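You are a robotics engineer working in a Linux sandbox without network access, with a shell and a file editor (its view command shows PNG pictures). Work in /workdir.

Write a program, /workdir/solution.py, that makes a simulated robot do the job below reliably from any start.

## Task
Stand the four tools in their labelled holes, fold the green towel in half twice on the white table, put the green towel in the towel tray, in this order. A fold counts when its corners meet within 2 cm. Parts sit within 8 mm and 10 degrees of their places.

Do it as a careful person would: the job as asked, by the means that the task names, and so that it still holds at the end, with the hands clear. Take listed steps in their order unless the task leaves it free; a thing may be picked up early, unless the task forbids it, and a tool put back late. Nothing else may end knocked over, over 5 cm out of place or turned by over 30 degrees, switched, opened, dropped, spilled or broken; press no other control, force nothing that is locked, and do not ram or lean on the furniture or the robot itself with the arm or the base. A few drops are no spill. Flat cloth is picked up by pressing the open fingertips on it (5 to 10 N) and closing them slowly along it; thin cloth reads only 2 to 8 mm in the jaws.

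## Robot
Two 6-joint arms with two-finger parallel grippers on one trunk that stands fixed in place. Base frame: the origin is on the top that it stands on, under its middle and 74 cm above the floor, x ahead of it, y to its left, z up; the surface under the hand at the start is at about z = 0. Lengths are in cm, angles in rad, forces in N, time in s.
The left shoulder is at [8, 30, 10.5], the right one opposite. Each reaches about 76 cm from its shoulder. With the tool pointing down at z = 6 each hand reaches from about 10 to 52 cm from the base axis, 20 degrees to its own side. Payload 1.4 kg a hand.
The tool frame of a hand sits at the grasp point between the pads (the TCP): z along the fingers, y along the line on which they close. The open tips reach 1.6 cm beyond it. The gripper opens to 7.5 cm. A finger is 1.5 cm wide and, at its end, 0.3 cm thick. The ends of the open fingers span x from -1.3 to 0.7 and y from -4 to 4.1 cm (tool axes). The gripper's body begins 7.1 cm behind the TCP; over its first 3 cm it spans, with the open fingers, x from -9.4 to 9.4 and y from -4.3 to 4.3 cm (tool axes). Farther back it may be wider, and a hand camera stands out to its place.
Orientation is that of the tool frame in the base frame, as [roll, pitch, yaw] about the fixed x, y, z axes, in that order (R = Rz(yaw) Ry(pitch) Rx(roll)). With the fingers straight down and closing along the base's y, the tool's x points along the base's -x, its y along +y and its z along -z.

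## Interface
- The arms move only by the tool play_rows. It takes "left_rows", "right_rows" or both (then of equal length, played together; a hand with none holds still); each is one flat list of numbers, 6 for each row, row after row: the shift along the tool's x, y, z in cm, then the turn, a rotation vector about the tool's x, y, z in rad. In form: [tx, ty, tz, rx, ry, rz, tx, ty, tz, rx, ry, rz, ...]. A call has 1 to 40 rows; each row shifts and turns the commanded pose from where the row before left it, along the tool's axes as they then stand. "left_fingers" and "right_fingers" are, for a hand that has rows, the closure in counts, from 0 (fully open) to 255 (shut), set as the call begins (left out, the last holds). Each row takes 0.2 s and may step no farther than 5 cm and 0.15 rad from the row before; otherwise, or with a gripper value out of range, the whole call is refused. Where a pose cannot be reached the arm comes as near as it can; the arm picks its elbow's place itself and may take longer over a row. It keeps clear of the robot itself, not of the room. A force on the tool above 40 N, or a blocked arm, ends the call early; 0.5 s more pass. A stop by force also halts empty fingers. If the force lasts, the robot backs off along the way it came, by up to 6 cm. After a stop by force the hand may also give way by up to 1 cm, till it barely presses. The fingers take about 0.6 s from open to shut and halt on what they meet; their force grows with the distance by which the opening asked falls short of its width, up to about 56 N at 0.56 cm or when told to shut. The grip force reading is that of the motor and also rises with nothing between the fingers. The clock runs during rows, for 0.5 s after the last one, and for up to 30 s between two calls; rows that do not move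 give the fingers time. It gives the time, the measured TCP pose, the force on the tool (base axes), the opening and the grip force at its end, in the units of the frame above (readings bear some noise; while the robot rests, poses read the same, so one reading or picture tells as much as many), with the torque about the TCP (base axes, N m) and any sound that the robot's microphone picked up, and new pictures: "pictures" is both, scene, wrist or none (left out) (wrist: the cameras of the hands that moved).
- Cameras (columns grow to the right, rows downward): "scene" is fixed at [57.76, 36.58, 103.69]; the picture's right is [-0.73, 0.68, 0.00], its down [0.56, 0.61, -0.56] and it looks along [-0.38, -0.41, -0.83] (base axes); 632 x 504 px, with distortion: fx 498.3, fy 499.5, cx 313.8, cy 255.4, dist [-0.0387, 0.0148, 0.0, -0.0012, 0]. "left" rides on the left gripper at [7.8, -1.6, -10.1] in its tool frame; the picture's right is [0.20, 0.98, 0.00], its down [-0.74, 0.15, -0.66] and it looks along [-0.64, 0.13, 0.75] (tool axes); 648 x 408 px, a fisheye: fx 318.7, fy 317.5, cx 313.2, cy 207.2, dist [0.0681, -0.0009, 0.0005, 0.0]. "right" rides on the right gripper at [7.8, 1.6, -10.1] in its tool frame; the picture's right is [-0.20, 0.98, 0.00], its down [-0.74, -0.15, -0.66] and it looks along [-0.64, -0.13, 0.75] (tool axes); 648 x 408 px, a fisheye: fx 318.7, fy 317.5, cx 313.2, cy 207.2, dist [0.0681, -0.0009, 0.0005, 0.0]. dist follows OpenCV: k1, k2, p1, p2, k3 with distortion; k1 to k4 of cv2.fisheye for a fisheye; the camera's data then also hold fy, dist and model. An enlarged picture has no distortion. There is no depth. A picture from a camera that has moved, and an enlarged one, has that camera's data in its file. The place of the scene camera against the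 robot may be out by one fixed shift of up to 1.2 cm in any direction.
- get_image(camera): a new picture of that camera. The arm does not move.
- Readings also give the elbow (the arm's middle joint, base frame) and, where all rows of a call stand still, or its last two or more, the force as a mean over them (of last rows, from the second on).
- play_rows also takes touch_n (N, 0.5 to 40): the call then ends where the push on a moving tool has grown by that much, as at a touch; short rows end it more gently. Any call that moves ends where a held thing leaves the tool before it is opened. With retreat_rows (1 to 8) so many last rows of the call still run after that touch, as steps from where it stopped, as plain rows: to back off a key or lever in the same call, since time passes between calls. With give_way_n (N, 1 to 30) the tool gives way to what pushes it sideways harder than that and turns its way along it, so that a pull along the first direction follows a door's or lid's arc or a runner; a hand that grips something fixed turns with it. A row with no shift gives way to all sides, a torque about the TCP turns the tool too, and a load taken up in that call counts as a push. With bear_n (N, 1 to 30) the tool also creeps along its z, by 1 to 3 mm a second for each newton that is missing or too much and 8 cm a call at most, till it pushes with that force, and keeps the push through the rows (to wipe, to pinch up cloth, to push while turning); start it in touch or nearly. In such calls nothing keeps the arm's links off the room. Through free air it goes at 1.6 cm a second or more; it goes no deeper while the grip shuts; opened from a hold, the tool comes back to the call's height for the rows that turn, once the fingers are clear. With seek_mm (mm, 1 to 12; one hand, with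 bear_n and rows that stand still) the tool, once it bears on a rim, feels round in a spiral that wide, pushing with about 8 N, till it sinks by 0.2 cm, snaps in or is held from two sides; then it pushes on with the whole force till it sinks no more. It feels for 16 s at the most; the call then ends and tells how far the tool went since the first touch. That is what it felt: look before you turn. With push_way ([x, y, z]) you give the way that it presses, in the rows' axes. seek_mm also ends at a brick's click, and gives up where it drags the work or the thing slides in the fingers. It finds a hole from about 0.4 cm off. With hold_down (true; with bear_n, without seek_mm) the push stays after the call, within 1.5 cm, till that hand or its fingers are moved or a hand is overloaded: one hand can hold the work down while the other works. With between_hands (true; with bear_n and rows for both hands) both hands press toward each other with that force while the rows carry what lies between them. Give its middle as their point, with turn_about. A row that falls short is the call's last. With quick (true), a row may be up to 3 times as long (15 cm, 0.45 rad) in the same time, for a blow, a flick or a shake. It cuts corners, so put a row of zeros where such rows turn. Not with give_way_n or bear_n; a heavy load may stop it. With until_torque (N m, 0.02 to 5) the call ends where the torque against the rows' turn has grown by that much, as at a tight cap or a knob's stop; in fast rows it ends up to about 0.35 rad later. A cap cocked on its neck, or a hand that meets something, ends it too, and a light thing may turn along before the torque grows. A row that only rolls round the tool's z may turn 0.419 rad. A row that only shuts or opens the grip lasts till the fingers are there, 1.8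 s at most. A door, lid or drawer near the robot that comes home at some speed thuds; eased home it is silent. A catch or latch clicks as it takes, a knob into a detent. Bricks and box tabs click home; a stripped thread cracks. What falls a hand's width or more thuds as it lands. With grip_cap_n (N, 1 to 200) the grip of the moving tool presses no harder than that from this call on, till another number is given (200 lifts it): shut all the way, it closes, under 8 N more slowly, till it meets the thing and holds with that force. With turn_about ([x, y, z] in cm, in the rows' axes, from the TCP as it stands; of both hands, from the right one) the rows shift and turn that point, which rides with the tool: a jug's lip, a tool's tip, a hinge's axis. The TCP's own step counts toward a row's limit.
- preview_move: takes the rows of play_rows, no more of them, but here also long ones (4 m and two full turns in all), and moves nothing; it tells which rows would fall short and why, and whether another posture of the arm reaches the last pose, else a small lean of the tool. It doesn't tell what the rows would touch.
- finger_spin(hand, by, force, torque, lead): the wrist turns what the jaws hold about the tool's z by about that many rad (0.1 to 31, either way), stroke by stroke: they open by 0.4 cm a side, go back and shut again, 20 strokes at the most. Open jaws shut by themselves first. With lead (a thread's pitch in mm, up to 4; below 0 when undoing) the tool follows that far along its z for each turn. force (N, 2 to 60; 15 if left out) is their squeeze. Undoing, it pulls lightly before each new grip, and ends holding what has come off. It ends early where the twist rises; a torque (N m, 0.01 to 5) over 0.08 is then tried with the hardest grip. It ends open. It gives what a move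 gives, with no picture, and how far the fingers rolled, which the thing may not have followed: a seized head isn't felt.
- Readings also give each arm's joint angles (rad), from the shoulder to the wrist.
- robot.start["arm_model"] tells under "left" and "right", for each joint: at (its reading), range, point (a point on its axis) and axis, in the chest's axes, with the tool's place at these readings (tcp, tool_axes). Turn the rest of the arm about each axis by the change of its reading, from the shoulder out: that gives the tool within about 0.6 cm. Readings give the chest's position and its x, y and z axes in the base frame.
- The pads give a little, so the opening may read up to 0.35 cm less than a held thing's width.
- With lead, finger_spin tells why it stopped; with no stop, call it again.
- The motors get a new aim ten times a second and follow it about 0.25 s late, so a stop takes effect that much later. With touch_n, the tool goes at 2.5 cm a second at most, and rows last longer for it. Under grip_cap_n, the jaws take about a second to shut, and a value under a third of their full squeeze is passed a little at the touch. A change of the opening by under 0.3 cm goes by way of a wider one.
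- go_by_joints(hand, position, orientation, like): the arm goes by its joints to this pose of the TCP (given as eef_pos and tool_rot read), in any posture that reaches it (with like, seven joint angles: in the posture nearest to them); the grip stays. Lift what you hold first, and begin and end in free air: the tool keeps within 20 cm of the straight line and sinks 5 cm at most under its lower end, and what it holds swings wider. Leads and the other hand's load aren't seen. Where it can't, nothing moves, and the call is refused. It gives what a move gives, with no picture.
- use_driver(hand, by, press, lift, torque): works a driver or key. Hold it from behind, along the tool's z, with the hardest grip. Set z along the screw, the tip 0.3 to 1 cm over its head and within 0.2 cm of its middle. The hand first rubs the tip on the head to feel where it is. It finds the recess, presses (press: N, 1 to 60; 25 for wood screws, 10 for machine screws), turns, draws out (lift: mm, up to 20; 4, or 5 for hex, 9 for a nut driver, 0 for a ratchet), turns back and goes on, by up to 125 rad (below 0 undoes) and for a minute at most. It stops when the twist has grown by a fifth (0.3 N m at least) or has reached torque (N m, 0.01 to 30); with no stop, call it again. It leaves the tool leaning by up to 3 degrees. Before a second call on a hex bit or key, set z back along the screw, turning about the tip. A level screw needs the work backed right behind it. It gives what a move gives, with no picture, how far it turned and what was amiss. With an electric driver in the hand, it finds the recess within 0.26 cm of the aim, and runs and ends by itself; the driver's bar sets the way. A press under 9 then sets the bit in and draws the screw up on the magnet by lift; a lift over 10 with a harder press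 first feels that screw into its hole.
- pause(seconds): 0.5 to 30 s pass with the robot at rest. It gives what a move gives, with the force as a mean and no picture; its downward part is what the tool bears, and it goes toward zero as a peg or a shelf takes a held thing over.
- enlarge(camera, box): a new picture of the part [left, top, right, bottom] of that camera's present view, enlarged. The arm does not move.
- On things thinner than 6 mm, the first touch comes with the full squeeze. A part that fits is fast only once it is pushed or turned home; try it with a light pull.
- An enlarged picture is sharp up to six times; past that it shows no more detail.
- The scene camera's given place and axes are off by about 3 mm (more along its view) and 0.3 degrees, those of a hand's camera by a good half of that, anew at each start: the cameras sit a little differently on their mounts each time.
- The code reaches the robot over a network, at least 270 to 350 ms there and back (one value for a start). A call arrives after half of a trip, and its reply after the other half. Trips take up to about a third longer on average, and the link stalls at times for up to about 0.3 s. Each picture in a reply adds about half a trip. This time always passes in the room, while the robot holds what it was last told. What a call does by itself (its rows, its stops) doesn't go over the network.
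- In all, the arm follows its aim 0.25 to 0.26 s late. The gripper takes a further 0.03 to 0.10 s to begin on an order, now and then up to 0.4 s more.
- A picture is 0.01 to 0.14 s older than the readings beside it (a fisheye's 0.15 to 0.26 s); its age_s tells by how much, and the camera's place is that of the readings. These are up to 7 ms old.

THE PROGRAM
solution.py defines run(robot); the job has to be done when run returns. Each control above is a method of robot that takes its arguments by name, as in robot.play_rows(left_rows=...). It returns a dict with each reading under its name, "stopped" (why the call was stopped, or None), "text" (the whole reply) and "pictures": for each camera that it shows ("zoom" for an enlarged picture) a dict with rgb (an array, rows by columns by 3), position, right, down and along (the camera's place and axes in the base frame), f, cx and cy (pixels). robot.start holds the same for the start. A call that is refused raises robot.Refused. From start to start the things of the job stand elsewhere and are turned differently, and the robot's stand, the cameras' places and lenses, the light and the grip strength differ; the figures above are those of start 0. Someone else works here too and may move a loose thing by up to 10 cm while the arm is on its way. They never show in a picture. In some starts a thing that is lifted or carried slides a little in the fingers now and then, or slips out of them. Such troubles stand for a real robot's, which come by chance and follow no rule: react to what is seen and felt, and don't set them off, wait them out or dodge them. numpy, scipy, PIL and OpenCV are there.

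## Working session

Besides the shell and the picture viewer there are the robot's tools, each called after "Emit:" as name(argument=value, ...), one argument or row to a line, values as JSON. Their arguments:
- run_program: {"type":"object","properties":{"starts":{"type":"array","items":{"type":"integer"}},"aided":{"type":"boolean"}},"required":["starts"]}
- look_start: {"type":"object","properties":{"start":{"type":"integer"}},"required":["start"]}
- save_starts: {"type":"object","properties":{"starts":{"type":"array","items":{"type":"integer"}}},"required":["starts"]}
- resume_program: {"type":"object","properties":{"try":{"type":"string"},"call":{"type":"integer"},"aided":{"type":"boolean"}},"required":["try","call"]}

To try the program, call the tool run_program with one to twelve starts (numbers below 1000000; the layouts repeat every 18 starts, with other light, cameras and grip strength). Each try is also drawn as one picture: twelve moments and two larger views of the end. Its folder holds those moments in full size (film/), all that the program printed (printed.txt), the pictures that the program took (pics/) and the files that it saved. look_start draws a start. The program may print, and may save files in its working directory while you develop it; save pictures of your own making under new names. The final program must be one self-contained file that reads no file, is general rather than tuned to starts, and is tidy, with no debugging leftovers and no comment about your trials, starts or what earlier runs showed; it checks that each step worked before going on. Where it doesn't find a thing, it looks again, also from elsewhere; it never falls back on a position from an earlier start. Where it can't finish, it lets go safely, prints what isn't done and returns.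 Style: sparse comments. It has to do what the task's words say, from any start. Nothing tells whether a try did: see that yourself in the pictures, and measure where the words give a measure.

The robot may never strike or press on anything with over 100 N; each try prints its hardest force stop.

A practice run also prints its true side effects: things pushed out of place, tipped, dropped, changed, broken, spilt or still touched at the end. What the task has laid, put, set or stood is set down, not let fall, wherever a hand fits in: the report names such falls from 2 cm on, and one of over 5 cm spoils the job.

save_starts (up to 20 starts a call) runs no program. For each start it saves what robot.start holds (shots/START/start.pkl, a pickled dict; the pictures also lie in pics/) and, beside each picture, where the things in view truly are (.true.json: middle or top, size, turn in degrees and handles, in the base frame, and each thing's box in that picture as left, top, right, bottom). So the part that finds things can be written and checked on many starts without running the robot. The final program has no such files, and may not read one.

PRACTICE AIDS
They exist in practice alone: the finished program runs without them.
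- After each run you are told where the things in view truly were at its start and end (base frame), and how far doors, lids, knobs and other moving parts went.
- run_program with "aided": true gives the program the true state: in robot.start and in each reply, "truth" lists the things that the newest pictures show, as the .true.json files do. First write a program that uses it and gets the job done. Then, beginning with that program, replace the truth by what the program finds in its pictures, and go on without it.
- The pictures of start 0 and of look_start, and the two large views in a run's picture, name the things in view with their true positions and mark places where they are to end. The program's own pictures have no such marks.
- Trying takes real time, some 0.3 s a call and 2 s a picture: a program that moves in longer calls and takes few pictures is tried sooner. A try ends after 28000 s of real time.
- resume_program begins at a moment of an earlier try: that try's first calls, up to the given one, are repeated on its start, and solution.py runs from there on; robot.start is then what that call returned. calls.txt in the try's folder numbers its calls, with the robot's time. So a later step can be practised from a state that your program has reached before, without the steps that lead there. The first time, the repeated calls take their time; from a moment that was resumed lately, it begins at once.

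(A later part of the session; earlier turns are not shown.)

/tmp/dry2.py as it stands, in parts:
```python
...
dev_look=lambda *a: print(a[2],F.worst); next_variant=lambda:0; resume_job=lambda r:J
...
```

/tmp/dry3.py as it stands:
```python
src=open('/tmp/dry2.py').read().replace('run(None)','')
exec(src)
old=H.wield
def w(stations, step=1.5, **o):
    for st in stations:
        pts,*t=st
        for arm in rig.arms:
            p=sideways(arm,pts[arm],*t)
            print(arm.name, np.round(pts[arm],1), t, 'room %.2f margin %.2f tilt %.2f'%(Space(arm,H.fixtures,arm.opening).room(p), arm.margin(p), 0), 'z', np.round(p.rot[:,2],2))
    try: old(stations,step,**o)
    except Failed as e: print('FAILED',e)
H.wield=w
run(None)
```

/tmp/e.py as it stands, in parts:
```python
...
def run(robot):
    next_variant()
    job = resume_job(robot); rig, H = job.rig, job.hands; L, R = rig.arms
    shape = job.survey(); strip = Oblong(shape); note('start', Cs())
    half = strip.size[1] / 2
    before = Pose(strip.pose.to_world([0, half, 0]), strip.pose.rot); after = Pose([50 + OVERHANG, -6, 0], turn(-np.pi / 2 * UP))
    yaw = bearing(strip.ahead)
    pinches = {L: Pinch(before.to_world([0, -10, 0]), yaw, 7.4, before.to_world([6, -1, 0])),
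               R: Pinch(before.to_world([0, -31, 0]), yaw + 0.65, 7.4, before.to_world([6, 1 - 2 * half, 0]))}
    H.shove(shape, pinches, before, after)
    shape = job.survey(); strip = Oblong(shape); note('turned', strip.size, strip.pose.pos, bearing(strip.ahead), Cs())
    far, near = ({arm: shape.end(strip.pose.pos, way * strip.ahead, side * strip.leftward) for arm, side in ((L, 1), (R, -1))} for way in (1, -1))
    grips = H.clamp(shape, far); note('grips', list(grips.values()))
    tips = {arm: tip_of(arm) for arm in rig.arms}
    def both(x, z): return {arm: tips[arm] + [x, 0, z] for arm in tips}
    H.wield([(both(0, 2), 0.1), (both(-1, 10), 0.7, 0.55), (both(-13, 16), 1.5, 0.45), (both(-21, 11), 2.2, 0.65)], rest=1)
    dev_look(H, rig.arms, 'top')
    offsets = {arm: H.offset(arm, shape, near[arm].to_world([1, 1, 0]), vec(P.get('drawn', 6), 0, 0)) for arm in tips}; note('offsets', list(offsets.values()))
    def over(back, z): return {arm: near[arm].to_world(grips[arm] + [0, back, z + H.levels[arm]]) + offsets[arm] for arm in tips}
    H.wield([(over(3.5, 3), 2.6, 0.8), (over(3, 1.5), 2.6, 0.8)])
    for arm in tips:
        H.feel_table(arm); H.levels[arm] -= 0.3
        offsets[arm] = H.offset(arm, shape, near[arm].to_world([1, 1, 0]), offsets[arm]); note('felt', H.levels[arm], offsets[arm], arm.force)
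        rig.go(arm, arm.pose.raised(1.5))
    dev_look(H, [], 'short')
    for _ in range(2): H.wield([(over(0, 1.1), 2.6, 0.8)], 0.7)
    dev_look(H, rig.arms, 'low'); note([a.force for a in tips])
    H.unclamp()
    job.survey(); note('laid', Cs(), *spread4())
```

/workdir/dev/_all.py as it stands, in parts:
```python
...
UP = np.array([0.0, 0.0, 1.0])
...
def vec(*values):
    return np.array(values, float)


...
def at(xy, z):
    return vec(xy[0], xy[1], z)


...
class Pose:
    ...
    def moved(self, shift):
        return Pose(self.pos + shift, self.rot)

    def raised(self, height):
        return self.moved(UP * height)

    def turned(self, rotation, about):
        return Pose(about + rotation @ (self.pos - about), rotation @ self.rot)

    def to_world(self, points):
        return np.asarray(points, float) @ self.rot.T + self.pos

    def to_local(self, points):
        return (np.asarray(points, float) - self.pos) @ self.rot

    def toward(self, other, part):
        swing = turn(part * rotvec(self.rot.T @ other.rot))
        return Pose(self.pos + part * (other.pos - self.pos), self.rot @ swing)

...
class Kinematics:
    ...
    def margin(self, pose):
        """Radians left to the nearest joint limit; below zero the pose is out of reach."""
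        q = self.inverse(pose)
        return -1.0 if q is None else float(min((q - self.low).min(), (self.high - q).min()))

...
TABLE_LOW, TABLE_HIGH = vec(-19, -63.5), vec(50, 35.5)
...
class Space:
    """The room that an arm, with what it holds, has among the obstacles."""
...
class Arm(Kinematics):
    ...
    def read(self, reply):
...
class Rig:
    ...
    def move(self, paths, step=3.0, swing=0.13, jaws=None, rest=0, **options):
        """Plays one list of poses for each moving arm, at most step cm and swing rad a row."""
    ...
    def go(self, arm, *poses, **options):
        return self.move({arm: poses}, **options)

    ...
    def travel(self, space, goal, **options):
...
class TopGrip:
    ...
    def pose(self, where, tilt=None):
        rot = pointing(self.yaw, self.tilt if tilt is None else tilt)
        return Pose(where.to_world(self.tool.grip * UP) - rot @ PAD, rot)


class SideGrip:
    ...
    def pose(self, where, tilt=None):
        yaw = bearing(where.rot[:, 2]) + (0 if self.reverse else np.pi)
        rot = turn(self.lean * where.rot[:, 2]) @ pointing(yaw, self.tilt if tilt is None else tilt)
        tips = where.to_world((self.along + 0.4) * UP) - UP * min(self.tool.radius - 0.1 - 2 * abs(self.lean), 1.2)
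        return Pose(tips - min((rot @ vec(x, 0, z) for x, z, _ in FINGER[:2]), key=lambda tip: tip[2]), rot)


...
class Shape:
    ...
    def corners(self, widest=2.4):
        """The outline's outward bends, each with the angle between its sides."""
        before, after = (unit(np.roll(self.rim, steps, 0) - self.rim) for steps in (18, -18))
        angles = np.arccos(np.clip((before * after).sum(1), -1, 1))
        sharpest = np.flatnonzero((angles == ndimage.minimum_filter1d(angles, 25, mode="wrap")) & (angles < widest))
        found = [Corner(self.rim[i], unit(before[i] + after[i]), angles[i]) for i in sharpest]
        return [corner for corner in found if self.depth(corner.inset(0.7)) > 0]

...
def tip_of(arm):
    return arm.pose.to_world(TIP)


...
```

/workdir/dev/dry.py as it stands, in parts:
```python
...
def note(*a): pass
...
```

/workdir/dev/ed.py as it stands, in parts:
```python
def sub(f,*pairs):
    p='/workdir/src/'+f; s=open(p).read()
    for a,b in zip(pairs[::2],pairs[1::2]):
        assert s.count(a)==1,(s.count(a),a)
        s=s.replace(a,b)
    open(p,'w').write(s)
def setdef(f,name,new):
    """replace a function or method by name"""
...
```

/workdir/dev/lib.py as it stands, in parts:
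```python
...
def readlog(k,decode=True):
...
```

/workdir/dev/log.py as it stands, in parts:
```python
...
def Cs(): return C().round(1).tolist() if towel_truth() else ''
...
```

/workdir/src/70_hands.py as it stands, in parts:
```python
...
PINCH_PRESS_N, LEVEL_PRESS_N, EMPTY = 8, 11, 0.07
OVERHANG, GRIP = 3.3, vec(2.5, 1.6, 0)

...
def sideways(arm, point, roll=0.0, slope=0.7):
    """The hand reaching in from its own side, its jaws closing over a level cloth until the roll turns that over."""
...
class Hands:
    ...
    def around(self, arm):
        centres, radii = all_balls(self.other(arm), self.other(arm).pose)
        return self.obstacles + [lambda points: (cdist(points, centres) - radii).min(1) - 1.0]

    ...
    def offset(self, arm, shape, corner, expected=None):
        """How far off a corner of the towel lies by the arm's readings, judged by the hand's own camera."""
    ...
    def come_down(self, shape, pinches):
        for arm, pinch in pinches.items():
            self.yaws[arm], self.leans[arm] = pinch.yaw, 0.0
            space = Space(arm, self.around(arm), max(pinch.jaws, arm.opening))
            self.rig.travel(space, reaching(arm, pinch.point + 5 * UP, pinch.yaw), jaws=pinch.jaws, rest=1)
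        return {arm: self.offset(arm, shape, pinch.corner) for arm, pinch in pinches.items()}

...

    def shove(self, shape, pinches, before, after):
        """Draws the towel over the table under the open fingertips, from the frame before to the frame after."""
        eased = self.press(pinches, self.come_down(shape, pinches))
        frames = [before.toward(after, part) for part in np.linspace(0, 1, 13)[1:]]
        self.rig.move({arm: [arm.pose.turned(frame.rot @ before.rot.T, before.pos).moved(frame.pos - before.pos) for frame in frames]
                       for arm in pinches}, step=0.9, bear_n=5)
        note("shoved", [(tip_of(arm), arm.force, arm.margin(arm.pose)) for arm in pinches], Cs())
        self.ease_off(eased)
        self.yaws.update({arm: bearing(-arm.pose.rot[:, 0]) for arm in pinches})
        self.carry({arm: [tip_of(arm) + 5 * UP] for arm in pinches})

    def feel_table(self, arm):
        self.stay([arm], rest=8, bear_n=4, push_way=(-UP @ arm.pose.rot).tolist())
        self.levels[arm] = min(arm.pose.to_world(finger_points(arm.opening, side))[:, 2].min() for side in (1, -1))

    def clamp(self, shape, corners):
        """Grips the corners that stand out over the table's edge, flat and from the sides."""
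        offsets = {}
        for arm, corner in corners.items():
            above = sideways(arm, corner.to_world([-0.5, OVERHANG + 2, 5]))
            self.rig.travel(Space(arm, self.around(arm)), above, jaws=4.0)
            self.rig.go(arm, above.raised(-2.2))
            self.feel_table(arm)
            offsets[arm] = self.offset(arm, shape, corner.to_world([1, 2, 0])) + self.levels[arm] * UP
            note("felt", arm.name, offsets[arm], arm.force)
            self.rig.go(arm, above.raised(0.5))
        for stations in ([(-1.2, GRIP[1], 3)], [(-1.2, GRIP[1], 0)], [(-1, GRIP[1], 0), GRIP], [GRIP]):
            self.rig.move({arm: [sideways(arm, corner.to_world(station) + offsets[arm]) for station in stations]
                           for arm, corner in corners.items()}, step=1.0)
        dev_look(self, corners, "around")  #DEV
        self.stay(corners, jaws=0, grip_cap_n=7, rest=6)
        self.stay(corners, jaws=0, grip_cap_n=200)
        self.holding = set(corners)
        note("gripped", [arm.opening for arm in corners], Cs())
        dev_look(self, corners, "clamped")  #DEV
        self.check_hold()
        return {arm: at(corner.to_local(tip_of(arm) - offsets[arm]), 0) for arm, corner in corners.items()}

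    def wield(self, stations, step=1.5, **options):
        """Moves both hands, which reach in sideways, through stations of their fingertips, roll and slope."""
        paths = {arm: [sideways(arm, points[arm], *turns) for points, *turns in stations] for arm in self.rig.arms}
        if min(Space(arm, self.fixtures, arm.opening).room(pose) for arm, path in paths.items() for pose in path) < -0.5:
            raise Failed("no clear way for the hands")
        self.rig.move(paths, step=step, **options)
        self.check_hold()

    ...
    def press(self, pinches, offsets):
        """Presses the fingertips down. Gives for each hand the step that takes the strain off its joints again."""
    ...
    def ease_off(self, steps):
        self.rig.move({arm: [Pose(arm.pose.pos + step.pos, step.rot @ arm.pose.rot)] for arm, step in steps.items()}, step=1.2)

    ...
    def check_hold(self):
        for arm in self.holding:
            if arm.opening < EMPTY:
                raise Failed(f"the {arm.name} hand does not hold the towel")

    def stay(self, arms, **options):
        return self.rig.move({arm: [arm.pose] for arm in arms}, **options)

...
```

View /workdir/v/m.png

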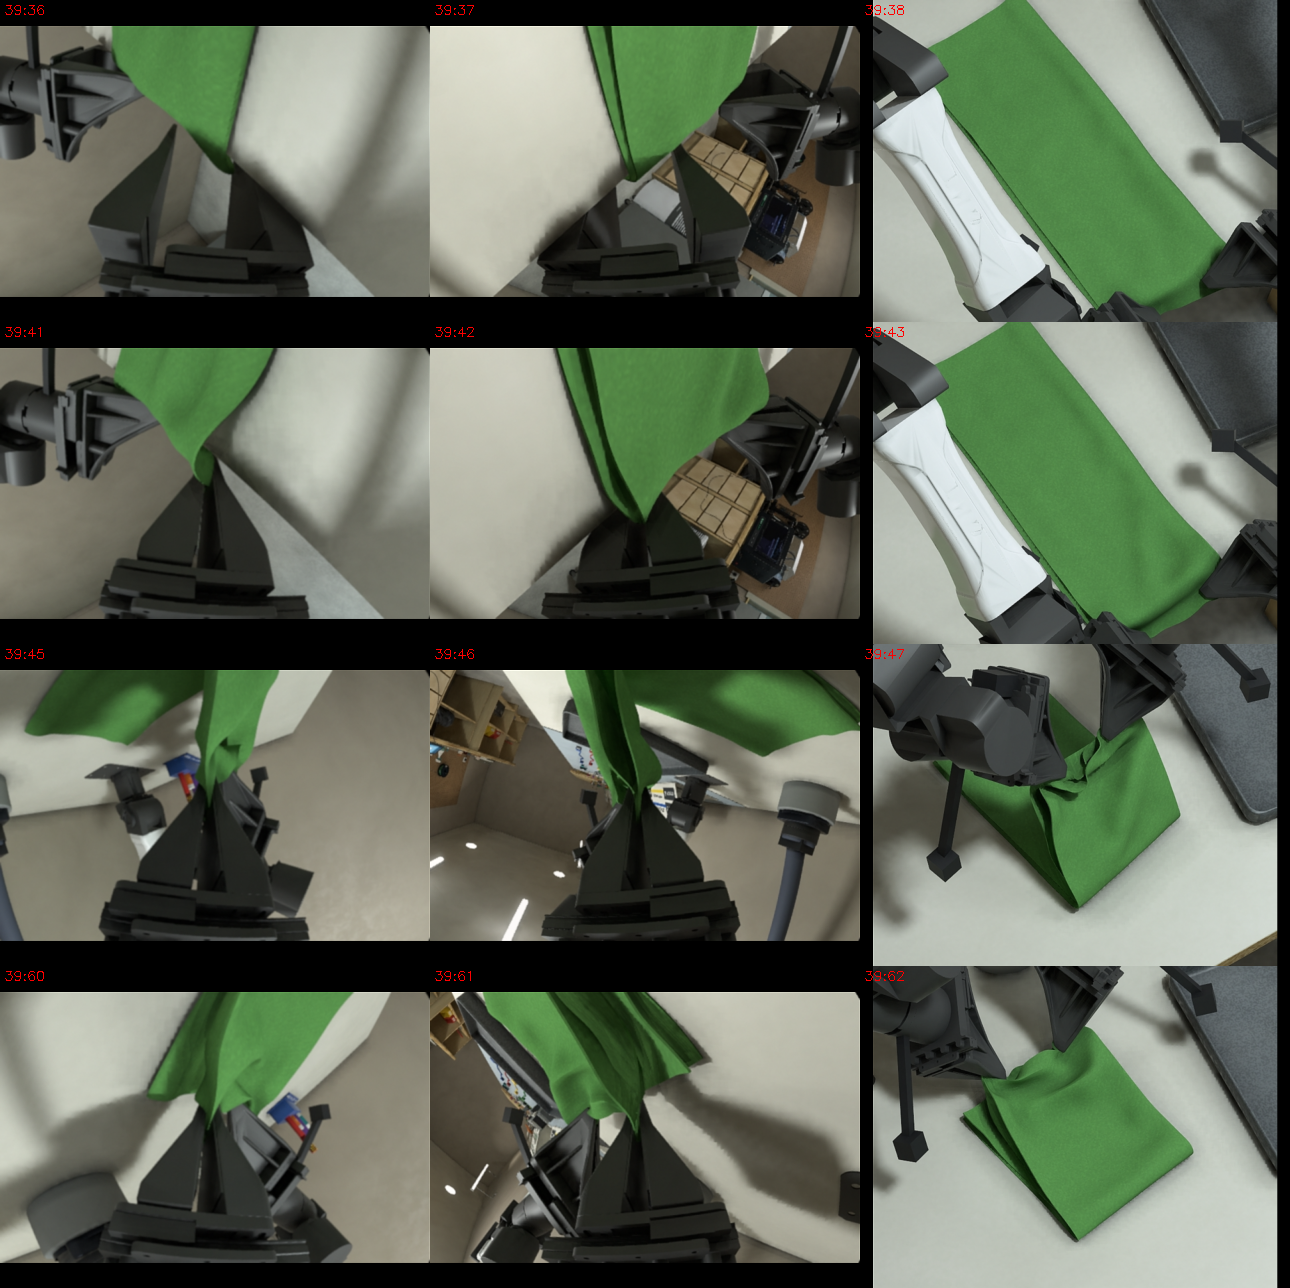

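```bash
cd /workdir && cat > dev/rd.py <<'E'
# rd.py RUN_START from to : tips, forces, openings per call
exec(open('/workdir/dev/lib.py').read())
run,s=map(int,sys.argv[1].split('_')); L=readlog((run,s),False)
arms=[Arm(n,L[0][3]) for n in ('left','right')]
for e in L[:int(sys.argv[3])+1]:
    for a in arms: a.read(e[3])
    if e[0]>=int(sys.argv[2]) and e[1]=='play_rows':
        print(e[0],' | '.join('%s tip %s F %s o %.2f'%(a.name[0],np.round(tip_of(a),1),np.round(a.force,0),a.opening) for a in arms if a.name+'_rows' in e[2]), e[3].get('stopped') or '')
E
python3 dev/rd.py 064_39 22 40; grep -n "def dev_look" -A12 dev/log.py; cat dev/lib.py | head -60
```

```text
22 l tip [46.8  2.   4.8] F [-3.  1. -1.] o 4.06 
23 l tip [47.2  1.4  3.2] F [-1.  0.  0.] o 4.06 
24 l tip [47.1  1.2  2.1] F [0. 1. 3.] o 3.99 
26 l tip [46.7  1.4  4.1] F [-2.  0. -1.] o 4.00 
27 r tip [ 46.9 -14.5   5.3] F [-2.  0.  0.] o 4.02 
28 r tip [ 47.3 -14.3   2.9] F [0. 1. 1.] o 4.02 
29 r tip [ 47.3 -14.3   2.2] F [ 0. -1.  3.] o 3.97 
31 r tip [ 46.9 -14.2   4.1] F [-3.  0. -1.] o 4.01 
32 l tip [50.7  1.7  3.9] F [4. 0. 1.] o 4.00 | r tip [ 50.  -14.5   4. ] F [-3.  0.  0.] o 4.01 
33 l tip [50.8  1.8  2.1] F [-1.  1.  4.] o 4.01 | r tip [ 50.2 -14.7   2.1] F [-3. -0.  5.] o 3.98 
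34 l tip [51.6 -1.1 -1.2] F [-2.  2. -0.] o 4.03 | r tip [ 50.4 -13.8   2. ] F [ -2. -10.  10.] o 4.03 
35 l tip [51.5 -1.4 -0.8] F [ 4.  1. -1.] o 4.03 | r tip [51.3 -8.9 -2. ] F [ 5. -0. -0.] o 4.02 
39 l tip [51.1 -2.2 -0.1] F [ 1.  0. -0.] o 0.32 | r tip [51.3 -8.5 -2. ] F [3. 1. 2.] o 0.27 
40 l tip [51.1 -2.2  0. ] F [ 0. -1. -1.] o 0.28 | r tip [51.4 -8.4 -2. ] F [6. 1. 2.] o 0.20 
85:def dev_look(H, arms, what):
86-    if VERBOSE:
87-        for a in arms: H.rig.hand_view(a)
88-        if VERBOSE > 1: H.rig.zoom(box_corners(at(TRUTH['green towel']['centre'], 2), [12, 13, 2]))
89-    note(what, [tip_of(a).round(1).tolist() for a in arms], Cs())
90-TRAYS = [(28.4,19.9),(28.8,22.7),(31,21.3),(28.2,20.7),(30,16.4),(32.7,21.3),(32.5,20.6),(27.2,21.5),(33,21.9),(33.7,18.7),(31.5,18.1),(27.2,22),(29.1,18.9),(27.1,22.9),(32.7,19.7),(26.6,19.6),(33.5,18.3),(27.1,19.1)]
91-VARIANTS = {}
92-def pick_variant():
93-    if 'tray' in TRUTH:
94-        P.update(VARIANTS.get(int(np.argmin(cdist([TRUTH['tray']['top'][:2]], TRAYS))), {})); print('VARIANT', P)
import glob,pickle,json,os,sys
_src=''.join(open(f).read() for f in sorted(glob.glob('/workdir/src/*.py')))
exec(compile(_src,'/workdir/dev/_all.py','exec'))
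open('/workdir/dev/_all.py','w').write(_src)
np.set_printoptions(precision=2,suppress=True,linewidth=200)
def load(s): return pickle.load(open(f'/workdir/shots/{s}/start.pkl','rb'))
def truth(s,cam='scene'): return {t['name']:t for t in json.load(open(f'/workdir/shots/{s}/pics/000_{cam}.true.json'))['things']}
def pic(path):
    d=json.load(open(path[:-4]+'.json')); d['rgb']=cv2.imread(path)[:,:,::-1].copy(); return d
def save(name,rgb): cv2.imwrite('/workdir/v/'+name+'.png',rgb[:,:,::-1] if rgb.ndim==3 else rgb)
def tile(ims,cols):
    ims=[i if i.ndim==3 else np.dstack([i]*3) for i in ims]
    h=max(i.shape[0] for i in ims); w=max(i.shape[1] for i in ims)
    ims=[cv2.copyMakeBorder(i,0,h-i.shape[0],0,w-i.shape[1],0) for i in ims]
    while len(ims)%cols: ims.append(np.zeros_like(ims[0]))
    return np.vstack([np.hstack(ims[i:i+cols]) for i in range(0,len(ims),cols)])
def poly(im,px,col=(255,0,0),closed=True,th=1):
    cv2.polylines(im,[np.round(np.clip(px,-3000,3000)*16).astype(np.int32)],closed,col,th,cv2.LINE_AA,4)
def note(*a): print(*a)
def rundir(k): return glob.glob('/workdir/runs/%03d_*'%k)[0] if isinstance(k,int) else '/workdir/runs/%03d_start%d'%k
def readlog(k,decode=True):
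    out=[]
    with open(rundir(k)+'/log.pkl','rb') as f:
        while True:
            try: e=pickle.load(f)
            except Exception: break
            if decode:
                for p in e[3]['pictures'].values(): p['rgb']=cv2.imdecode(p['rgb'],1)
            out.append(e)
    return out
def tr(r): return {t['name']:t for t in r.get('truth') or []}
def label(im,s): cv2.putText(im,str(s),(4,16),0,0.55,(255,0,0),2); return im
def hview(L,n,side='right'):
    v=View(L[n][3]['pictures'][side]); m=n
    while side+'_eef_pos' not in L[m][3]: m-=1
    arm=Arm(side,L[0][3]); arm.read(L[m][3]); o=arm.opening
    v.blind=grown(np.any([v.covered_by(arm.pose.to_world(p)) for p in [finger_points(o,1),finger_points(o,-1),PALM]],0),5)
    return v,arm
def crop(v,pts,draw,scale=3,pad=25,mask=None):
    px=v.project(pts); lo=np.maximum(px.min(0)-pad,0).astype(int); hi=np.minimum(px.max(0)+pad,v.size).astype(int)
    im=v.rgb[lo[1]:hi[1],lo[0]:hi[0]]; im=np.clip(im*(190/np.percentile(v.rgb,90)),0,255).astype(np.uint8)
    im=cv2.resize(im,None,fx=scale,fy=scale,interpolation=cv2.INTER_CUBIC)
    if mask is not None:
        m=cv2.resize(mask[lo[1]:hi[1],lo[0]:hi[0]].astype(np.uint8),None,fx=scale,fy=scale,interpolation=cv2.INTER_NEAREST)
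        cv2.drawContours(im,cv2.findContours(m,cv2.RETR_LIST,cv2.CHAIN_APPROX_NONE)[0],-1,(0,255,0),1)
    for p in draw: poly(im,(cv2.convexHull(v.project(p).astype(np.float32))[:,0]-lo+0.5)*scale-0.5,(0,0,255))
    return im
class Fake:
    """kinematics only"""
    def __init__(s,d):
        s.start=d; s.arms={n:Arm(n,d) for n in ('left','right')}; s.rows=0; s.worst=9
    def get_image(s,camera): return {'pictures':s.start['pictures']}
    def play_rows(s,**k):
        r={'stopped':None}
        for n,a in s.arms.items():
            for row in np.reshape(k.get(n+'_rows',[]),(-1,6)):
                a.pose=Pose(a.pose.to_world(row[:3]),a.pose.rot@turn(row[3:])); s.rows+=1; s.worst=min(s.worst,a.margin(a.pose))
            if n+'_fingers' in k: a.opening=7.5*(1-k[n+'_fingers']/255)
            q=np.zeros(7); q[a.USED]=a.inverse(a.pose)*a.sign+a.ZERO
            r.update({n+'_eef_pos':a.pose.pos,n+'_tool_rot':Rotation.from_matrix(a.pose.rot).as_euler('xyz'),n+'_joint angles':q,n+'_ft_force':[0,0,0],n+'_torque':[0,0,0],n+'_gripper_width':a.opening})
```

```bash
cd /workdir && cat dev/ed.py && python3 - <<'E'
exec(open('/workdir/dev/ed.py').read())
sub('src/70_hands.py','OVERHANG, GRIP = 3.3, vec(2.5, 1.6, 0)','OVERHANG, GRIP_DEPTH = 2.5, 2.8')
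setdef('src/70_hands.py','shove','''    def shove(self, shape, pinches, before, after):
        """Draws the towel over the table under the open fingertips, from the frame before to the frame after."""
        eased = self.press(pinches, self.come_down(shape, pinches))
        frames = [before.toward(after, part) for part in np.linspace(0, 1, 13)[1:]]
        paths = {arm: [arm.pose.turned(frame.rot @ before.rot.T, before.pos).moved(frame.pos - before.pos) for frame in frames]
                 for arm in pinches}
        self.rig.move(paths, step=0.9, bear_n=5)
        self.rig.move({arm: path[-1:] for arm, path in paths.items()}, bear_n=5)
        note("shoved", [(tip_of(arm), arm.force, arm.margin(arm.pose)) for arm in pinches], Cs())
        self.ease_off(eased)
        self.rig.move({arm: [arm.eased(arm.pose.raised(5))] for arm in pinches})
''')
setdef('src/70_hands.py','clamp','''    def clamp(self, shape, corners):
        """Grips the corners that stand out over the table's edge, flat and from the sides."""
        offsets = {}
        for arm, corner in corners.items():
            above = sideways(arm, corner.to_world([-0.5, OVERHANG + 3, 5.5]))
            self.rig.travel(Space(arm, self.around(arm)), above, jaws=4.6)
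            self.rig.go(arm, above.raised(-2.2))
            self.feel_table(arm)
            offsets[arm] = self.offset(arm, shape, corner.to_world([1, 3, 0])) * [0, 1, 0] + self.levels[arm] * UP
            note("felt", arm.name, offsets[arm], arm.force)
            self.rig.go(arm, above.raised(0.5))
        self.wield([({arm: corner.to_world([-1.2, -0.3, height]) + offsets[arm] for arm, corner in corners.items()},) for height in (4, 0)])
        self.stay(corners, rest=8, bear_n=3, push_way=[1, 0, 0])
        for arm in corners:
            offsets[arm][0] = tip_of(arm)[0] - TABLE_HIGH[0] - 0.7
        note("edge", offsets.values(), [arm.force for arm in corners])
        for depth in (-1.2, -1.2, GRIP_DEPTH, GRIP_DEPTH):
            self.wield([({arm: vec(TABLE_HIGH[0] + 1.2, corner.to_world([depth, 1, 0])[1], 0) + offsets[arm]
                          for arm, corner in corners.items()},)], 1.0)
        dev_look(self, corners, "around")  #DEV
        grips = {arm: at(corner.to_local(tip_of(arm) - offsets[arm]), 0) for arm, corner in corners.items()}
        self.stay(corners, jaws=0, grip_cap_n=7, rest=6)
        self.stay(corners, jaws=0, grip_cap_n=200)
        self.holding = set(corners)
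        note("gripped", [arm.opening for arm in corners], Cs())
        dev_look(self, corners, "clamped")  #DEV
        self.check_hold()
        return grips
''')
sub('dev/e32.py','(both(-1, 10), 0.7, 0.55), (both(-13, 16), 1.5, 0.45), (both(-21, 11), 2.2, 0.65)','(both(0, 16), 1.0, 0.55), (both(-11, 16.5), 1.5, 0.45), (both(-20, 12), 2.2, 0.65)')
E
cat dev/x.py dev/e32.py > /tmp/e.py; python3 build.py dev /tmp/e.py; python3 /tmp/dry3.py 2>&1 | tail -50; echo "v=1" > dev/queue.txt
```

```text
def sub(f,*pairs):
    p='/workdir/src/'+f; s=open(p).read()
    for a,b in zip(pairs[::2],pairs[1::2]):
        assert s.count(a)==1,(s.count(a),a)
        s=s.replace(a,b)
    open(p,'w').write(s)
def setdef(f,name,new):
    """replace a function or method by name"""
    import re
    p='/workdir/src/'+f; L=open(p).read().split('\n')
    idx=[i for i,l in enumerate(L) if re.match(r'\s*(def|class) '+name+r'\b',l)]; assert len(idx)==1,(name,idx)
    i=idx[0]; ind=len(L[i])-len(L[i].lstrip()); j=i+1
    while j<len(L) and (not L[j].strip() or len(L[j])-len(L[j].lstrip())>ind): j+=1
    while not L[j-1].strip(): j-=1
    if not new.strip():
        while not L[i-1].strip() and i>0: i-=1
    L[i:j]=new.strip('\n').split('\n') if new.strip() else []
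    open(p,'w').write('\n'.join(L))
around 0.006965528131120502
clamped 0.006965528131120502
left [51.5 -0.6  2. ] [0.1] room 3.95 margin 0.35 tilt 0.00 z [ 0.1  -0.76 -0.64]
right [ 51.8 -10.3   2. ] [0.1] room 3.95 margin 0.40 tilt 0.00 z [ 0.1   0.76 -0.64]
left [50.5 -0.6 10. ] [0.7, 0.55] room 10.60 margin 0.40 tilt 0.00 z [ 0.1  -0.85 -0.52]
right [ 50.8 -10.3  10. ] [0.7, 0.55] room 5.73 margin 0.41 tilt 0.00 z [ 0.1   0.85 -0.52]
left [38.5 -0.6 16. ] [1.5, 0.45] room 11.89 margin 0.69 tilt 0.00 z [ 0.1  -0.9  -0.43]
right [ 38.8 -10.3  16. ] [1.5, 0.45] room 6.53 margin 0.49 tilt 0.00 z [ 0.1   0.9  -0.43]
left [30.5 -0.6 11. ] [2.2, 0.65] room 10.52 margin 0.82 tilt 0.00 z [ 0.1  -0.79 -0.6 ]
right [ 30.8 -10.3  11. ] [2.2, 0.65] room 6.89 margin 0.51 tilt 0.00 z [ 0.1   0.79 -0.6 ]
top 0.006965528131120502
left [24.7 -1.6  3. ] [2.6, 0.8] room 5.48 margin 0.53 tilt 0.00 z [ 0.1  -0.69 -0.71]
right [ 25.  -11.3   3. ] [2.6, 0.8] room 5.48 margin 0.21 tilt 0.00 z [ 0.1   0.69 -0.71]
left [24.2 -1.6  1.5] [2.6, 0.8] room 3.98 margin 0.49 tilt 0.00 z [ 0.1  -0.69 -0.71]
right [ 24.5 -11.3   1.5] [2.6, 0.8] room 3.98 margin 0.23 tilt 0.00 z [ 0.1   0.69 -0.71]
short 0.006965528131120502
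left [21.2 -1.7  0.8] [2.6, 0.8] room 3.28 margin 0.42 tilt 0.00 z [ 0.1  -0.69 -0.71]
right [ 21.5 -11.4   0.8] [2.6, 0.8] room 3.28 margin 0.15 tilt 0.00 z [ 0.1   0.69 -0.71]
left [21.2 -1.7  0.8] [2.6, 0.8] room 3.28 margin 0.42 tilt 0.00 z [ 0.1  -0.69 -0.71]
right [ 21.5 -11.4   0.8] [2.6, 0.8] room 3.28 margin 0.15 tilt 0.00 z [ 0.1   0.69 -0.71]
low 0.006965528131120502
opened 0.006965528131120502Traceback (most recent call last):
  File "<stdin>", line 2, in <module>
  File "<string>", line 2, in sub
FileNotFoundError: [Errno 2] No such file or directory: '/workdir/src/src/70_hands.py'
```

```bash
cd /workdir && python3 - <<'E'
exec(open('/workdir/dev/ed.py').read())
sub('70_hands.py','OVERHANG, GRIP = 3.3, vec(2.5, 1.6, 0)','OVERHANG, GRIP_DEPTH = 2.5, 2.8')
setdef('70_hands.py','shove','''    def shove(self, shape, pinches, before, after):
        """Draws the towel over the table under the open fingertips, from the frame before to the frame after."""
        eased = self.press(pinches, self.come_down(shape, pinches))
        frames = [before.toward(after, part) for part in np.linspace(0, 1, 13)[1:]]
        paths = {arm: [arm.pose.turned(frame.rot @ before.rot.T, before.pos).moved(frame.pos - before.pos) for frame in frames]
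                 for arm in pinches}
        self.rig.move(paths, step=0.9, bear_n=5)
        self.rig.move({arm: path[-1:] for arm, path in paths.items()}, bear_n=5)
        note("shoved", [(tip_of(arm), arm.force, arm.margin(arm.pose)) for arm in pinches], Cs())
        self.ease_off(eased)
        self.rig.move({arm: [arm.eased(arm.pose.raised(5))] for arm in pinches})
''')
setdef('70_hands.py','clamp','''    def clamp(self, shape, corners):
        """Grips the corners that stand out over the table's edge, flat and from the sides."""
        offsets = {}
        for arm, corner in corners.items():
            above = sideways(arm, corner.to_world([-0.5, OVERHANG + 3, 5.5]))
            self.rig.travel(Space(arm, self.around(arm)), above, jaws=4.6)
            self.rig.go(arm, above.raised(-2.2))
            self.feel_table(arm)
            offsets[arm] = self.offset(arm, shape, corner.to_world([1, 3, 0])) * [0, 1, 0] + self.levels[arm] * UP
            note("felt", arm.name, offsets[arm], arm.force)
            self.rig.go(arm, above.raised(0.5))
        self.wield([({arm: corner.to_world([-1.2, -0.3, height]) + offsets[arm] for arm, corner in corners.items()},) for height in (4, 0)])
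        self.stay(corners, rest=8, bear_n=3, push_way=[1, 0, 0])
        for arm in corners:
            offsets[arm][0] = tip_of(arm)[0] - TABLE_HIGH[0] - 0.7
        note("edge", list(offsets.values()), [arm.force for arm in corners])
        for depth in (-1.2, -1.2, GRIP_DEPTH, GRIP_DEPTH):
            self.wield([({arm: vec(TABLE_HIGH[0] + 1.2, corner.to_world([depth, 1, 0])[1], 0) + offsets[arm]
                          for arm, corner in corners.items()},)], 1.0)
        dev_look(self, corners, "around")  #DEV
        grips = {arm: at(corner.to_local(tip_of(arm) - offsets[arm]), 0) for arm, corner in corners.items()}
        self.stay(corners, jaws=0, grip_cap_n=7, rest=6)
        self.stay(corners, jaws=0, grip_cap_n=200)
        self.holding = set(corners)
        note("gripped", [arm.opening for arm in corners], Cs())
        dev_look(self, corners, "clamped")  #DEV
        self.check_hold()
        return grips
''')
sub('../dev/e32.py','(both(-1, 10), 0.7, 0.55), (both(-13, 16), 1.5, 0.45), (both(-21, 11), 2.2, 0.65)','(both(0, 16), 1.0, 0.55), (both(-11, 16.5), 1.5, 0.45), (both(-20, 12), 2.2, 0.65)')
E
cat dev/x.py dev/e32.py > /tmp/e.py; python3 build.py dev /tmp/e.py; python3 /tmp/dry3.py 2>&1 | cut -c1-70 | awk 'NR%2==0'; echo "v=1" > dev/queue.txt
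```

```text
right [ 53.8 -14.    4. ] [] room 4.20 margin 0.20 tilt 0.00 z [ 0.12 
right [ 53.8 -14.    0. ] [] room 0.21 margin 0.23 tilt 0.00 z [ 0.1  
right [ 54.3 -14.    0. ] [] room 0.21 margin 0.18 tilt 0.00 z [ 0.1  
right [ 54.3 -14.    0. ] [] room 0.21 margin 0.18 tilt 0.00 z [ 0.1  
right [ 54.3 -10.    0. ] [] room 0.21 margin 0.21 tilt 0.00 z [ 0.1  
right [ 54.3 -10.    0. ] [] room 0.21 margin 0.21 tilt 0.00 z [ 0.1  
clamped 0.07029376950469657
right [ 54.3 -10.    2. ] [0.1] room 3.95 margin 0.17 tilt 0.00 z [ 0.
right [ 54.3 -10.   16. ] [1.0, 0.55] room 5.77 margin 0.11 tilt 0.00 
right [ 43.3 -10.   16.5] [1.5, 0.45] room 6.51 margin 0.48 tilt 0.00 
right [ 34.3 -10.   12. ] [2.2, 0.65] room 6.82 margin 0.46 tilt 0.00 
left [25.1 -1.9  3. ] [2.6, 0.8] room 5.48 margin 0.55 tilt 0.00 z [ 0
left [24.6 -1.9  1.5] [2.6, 0.8] room 3.98 margin 0.50 tilt 0.00 z [ 0
short 0.07029376950469657
right [ 22.  -11.1   0.8] [2.6, 0.8] room 3.28 margin 0.17 tilt 0.00 z
right [ 22.  -11.1   0.8] [2.6, 0.8] room 3.28 margin 0.17 tilt 0.00 z
opened 0.07029376950469657
```

Emit:
resume_program(
  try="057_start39",
  call=328,
  aided=true,
)

```text
start 39: the program ran to its end; ended at 821 s after 76 calls; force stops 0; side effects: none; picture: runs/065_start39/film.png
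truly, at the start (base frame, cm): plate cleaner bottle middle [37.3, -34.4, 5.8], turned 69.0 degrees; bed glue tube middle [30.6, -31.3, 4.6], turned 106.0 degrees; nozzle needle tube middle [33.7, -40.3, 3.7], turned 119.0 degrees; nozzle brush middle [27.8, -55.7, 1.0], turned -99.0 degrees; green towel middle [26.6, -9.2, 1.6], its own corners [[21.3, -13.7, 0.1], [30.3, -19.5, 1.0], [28.5, 3.7, 0.1], [23.9, 1.1, 0.1]], 24% lying open; white table top [15.5, -14.0, 0.0], turned -90.0 degrees; tray top [28.2, 20.7, 0.4], turned 83.0 degrees; towel tray middle [28.2, 20.7, 1.3], turned 83.0 degrees; red motor plug middle [35.3, 43.8, 0.6], turned -180.0 degrees; blue motor plug middle [40.0, 48.8, 0.6], turned -180.0 degrees; green motor plug middle [25.9, 44.8, 0.6], turned -180.0 degrees; yellow motor plug middle [30.6, 49.8, 0.6], turned -180.0 degrees
truly, at the end (base frame, cm): plate cleaner bottle middle [15.6, -53.4, 6.2], turned 8.0 degrees; bed glue tube middle [15.5, -48.5, 5.0], turned 46.0 degrees; nozzle needle tube middle [15.5, -43.9, 4.1], turned 79.0 degrees; nozzle brush middle [15.5, -39.2, 6.9], turned -19.0 degrees; green towel middle [28.1, -4.4, 0.5], its own corners [[19.1, -10.7, 0.1], [19.0, -10.5, 0.3], [18.0, -9.0, 1.3], [16.8, -7.5, 0.4]], 27% lying open; white table top [15.5, -14.0, 0.0], turned -90.0 degrees; tray top [28.2, 20.7, 0.4], turned 83.0 degrees; towel tray middle [28.2, 20.7, 1.3], turned 83.0 degrees; green motor plug middle [25.9, 44.8, 0.6], turned -180.0 degrees; red motor plug middle [35.3, 43.8, 0.6], turned -180.0 degrees; yellow motor plug middle [30.6, 49.8, 0.6], turned -180.0 degrees; blue motor plug middle [40.0, 48.8, 0.6], turned -180.0 degrees; wiring chart middle [-3.4, 66.0, 13.3], turned 90.0 degrees
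max 3.9 4.0
```

```bash
cd /workdir && tail -n +5 runs/065_start39/notes.txt | cut -c1-230; python3 dev/rd.py 065_39 33 45; python3 dev/lm.py 3 430 full 065_39 39 40 41 44 45 46 48 49 50 63 64 65 67 68 76
```

```text
[9 695s] match [ 0.1 -0.1] 0.972
[10 695s] match [ 0.5 -0.1] 0.944
[18 718s] shoved [(([42.19, -6.66,  0.55]), ([ 0.8, -3.6,  8. ]), 0.277), (([21.01, -5.94,  0.5 ]), ([-1.4, -1.7,  8.3]), 0.300)] [[13.0, -13.2, 0.1], [13.0, -13.2, 1.3], [51.5, -14.2, 0.6], [51.8, -14.2, 0.0]]
[24 730s] turned [39.45 14.85  0.  ] [32.61 -6.05  0.  ] 0.007 [[13.2, -13.1, 0.1], [13.3, -13.2, 1.3], [51.9, -13.0, -0.1], [52.2, -12.9, -0.7]]
[28 742s] match [ 0.  -0.3] 0.942
[28 742s] felt left [ 0.  -0.3  0.3] [0.2  0.7  2.51]
[33 752s] match [-0.6  0.2] 0.951
[33 752s] felt right [0.   0.2  0.38] [ 0.22 -0.9   2.73]
[36 759s] edge [([ 0.49, -0.3 ,  0.3 ]), ([0.31, 0.2 , 0.38])] [([ 5.52, -0.55, -0.51]), ([ 5.11, -0.51, -0.53])]
[43 764s] around [[51.7, -1.5, 0.2], [51.5, -10.0, 0.2]] [[13.2, -13.1, 0.1], [13.3, -13.2, 1.3], [51.9, -13.0, -0.1], [52.2, -12.9, -0.7]]
[45 771s] gripped [0.23, 0.27] [[14.5, -13.6, 0.1], [14.6, -13.6, 1.3], [52.5, -11.6, 1.9], [52.6, -11.5, 1.7]]
[48 771s] clamped [[51.8, -1.8, 0.4], [51.7, -9.6, 0.6]] [[14.5, -13.6, 0.1], [14.6, -13.6, 1.3], [52.5, -11.6, 1.9], [52.6, -11.5, 1.7]]
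[48 771s] grips [([2.82, 1.17, 0.  ]), ([2.89, 1.17, 0.  ])]
[52 780s] top [[31.5, -2.4, 12.6], [31.5, -9.2, 12.9]] [[21.4, -14.0, 0.1], [21.4, -14.0, 1.2], [31.1, -10.9, 14.5], [31.0, -10.5, 14.7]]
[53 780s] match [ 1.  -1.1] 0.945
[54 780s] match [0.3 0.3] 0.941
[54 780s] offsets [([ 7. , -1.1,  0. ]), ([6.3, 0.3, 0. ])]
[57 788s] match [-0.1  0.2] 0.904
[57 788s] felt 0.505 [ 6.9 -0.9  0. ] [-0.08 -0.96  2.84]
[60 792s] match [ 1.1 -0.8] 0.863
[60 792s] felt 0.75 [ 7.4 -0.5  0. ] [-0.2   0.87  3.05]
[62 794s] short [] [[21.5, -14.0, 0.1], [21.5, -13.9, 1.2], [23.4, -11.6, 3.6], [23.1, -11.2, 3.6]]
[67 798s] low [[21.1, -3.3, 2.3], [21.5, -10.6, 2.3]] [[21.3, -14.0, 0.1], [21.3, -14.0, 1.0], [21.0, -12.2, 3.8], [20.6, -11.8, 3.8]]
[67 798s] [([ 0.2, -4. ,  0.1]), ([-0.1,  3.7, -0.2])]
[71 801s] opened [[21.2, -1.9, 1.5], [21.5, -11.8, 1.6]] [[21.4, -14.1, 0.1], [21.3, -14.0, 0.1], [21.8, -13.1, 1.5], [20.6, -12.5, 1.9]]
[76 818s] laid [[19.1, -10.7, 0.1], [19.0, -10.5, 0.3], [18.0, -9.0, 1.3], [16.8, -7.5, 0.4]] rel [[0.9, -1.3, -0.4], [0.8, -1.1, -0.2], [-0.2, 0.4, 0.8], [-1.4, 1.9, -0.1]] max 3.9 4.0
END rel [[0.9, -1.3, -0.4], [0.8, -1.1, -0.2], [-0.2, 0.4, 0.8], [-1.4, 1.9, -0.1]] max 3.9 4.0 real time 192 cpu 10
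34 r tip [ 46.6 -13.4   4.6] F [-1.  1. -0.] o 4.52 
35 l tip [52.9  2.3  1.1] F [ 5. -1.  0.] o 4.62 | r tip [ 52.8 -14.    1.2] F [2. 0. 1.] o 4.52 
36 l tip [51.2  2.5  0.3] F [ 6. -1. -1.] o 4.62 | r tip [ 51.  -13.9   0.5] F [ 5. -1. -1.] o 4.52 
37 l tip [51.1  2.4  0.6] F [-3.  0. -2.] o 4.62 | r tip [ 51.  -14.    0.6] F [-4.  0. -1.] o 4.52 
38 l tip [51.3  2.5  0.1] F [-3.  0.  0.] o 4.59 | r tip [ 51.2 -14.    0.2] F [-3. -1. -0.] o 4.52 
39 l tip [52.  -1.3  0.6] F [ 3. -1.  0.] o 4.59 | r tip [ 51.5 -10.2   0.2] F [ 5. -1. -1.] o 4.52 
40 l tip [51.7 -1.5  0.2] F [-5.  2. -1.] o 4.59 | r tip [ 51.5 -10.    0.2] F [ 1.  0. -0.] o 4.52 
44 l tip [51.8 -1.8  0.3] F [ 0. -0.  0.] o 0.30 | r tip [51.6 -9.6  0.6] F [1. 0. 0.] o 0.27 
45 l tip [51.8 -1.8  0.4] F [-1. -0. -0.] o 0.23 | r tip [51.7 -9.6  0.6] F [1. 1. 0.] o 0.27 
```

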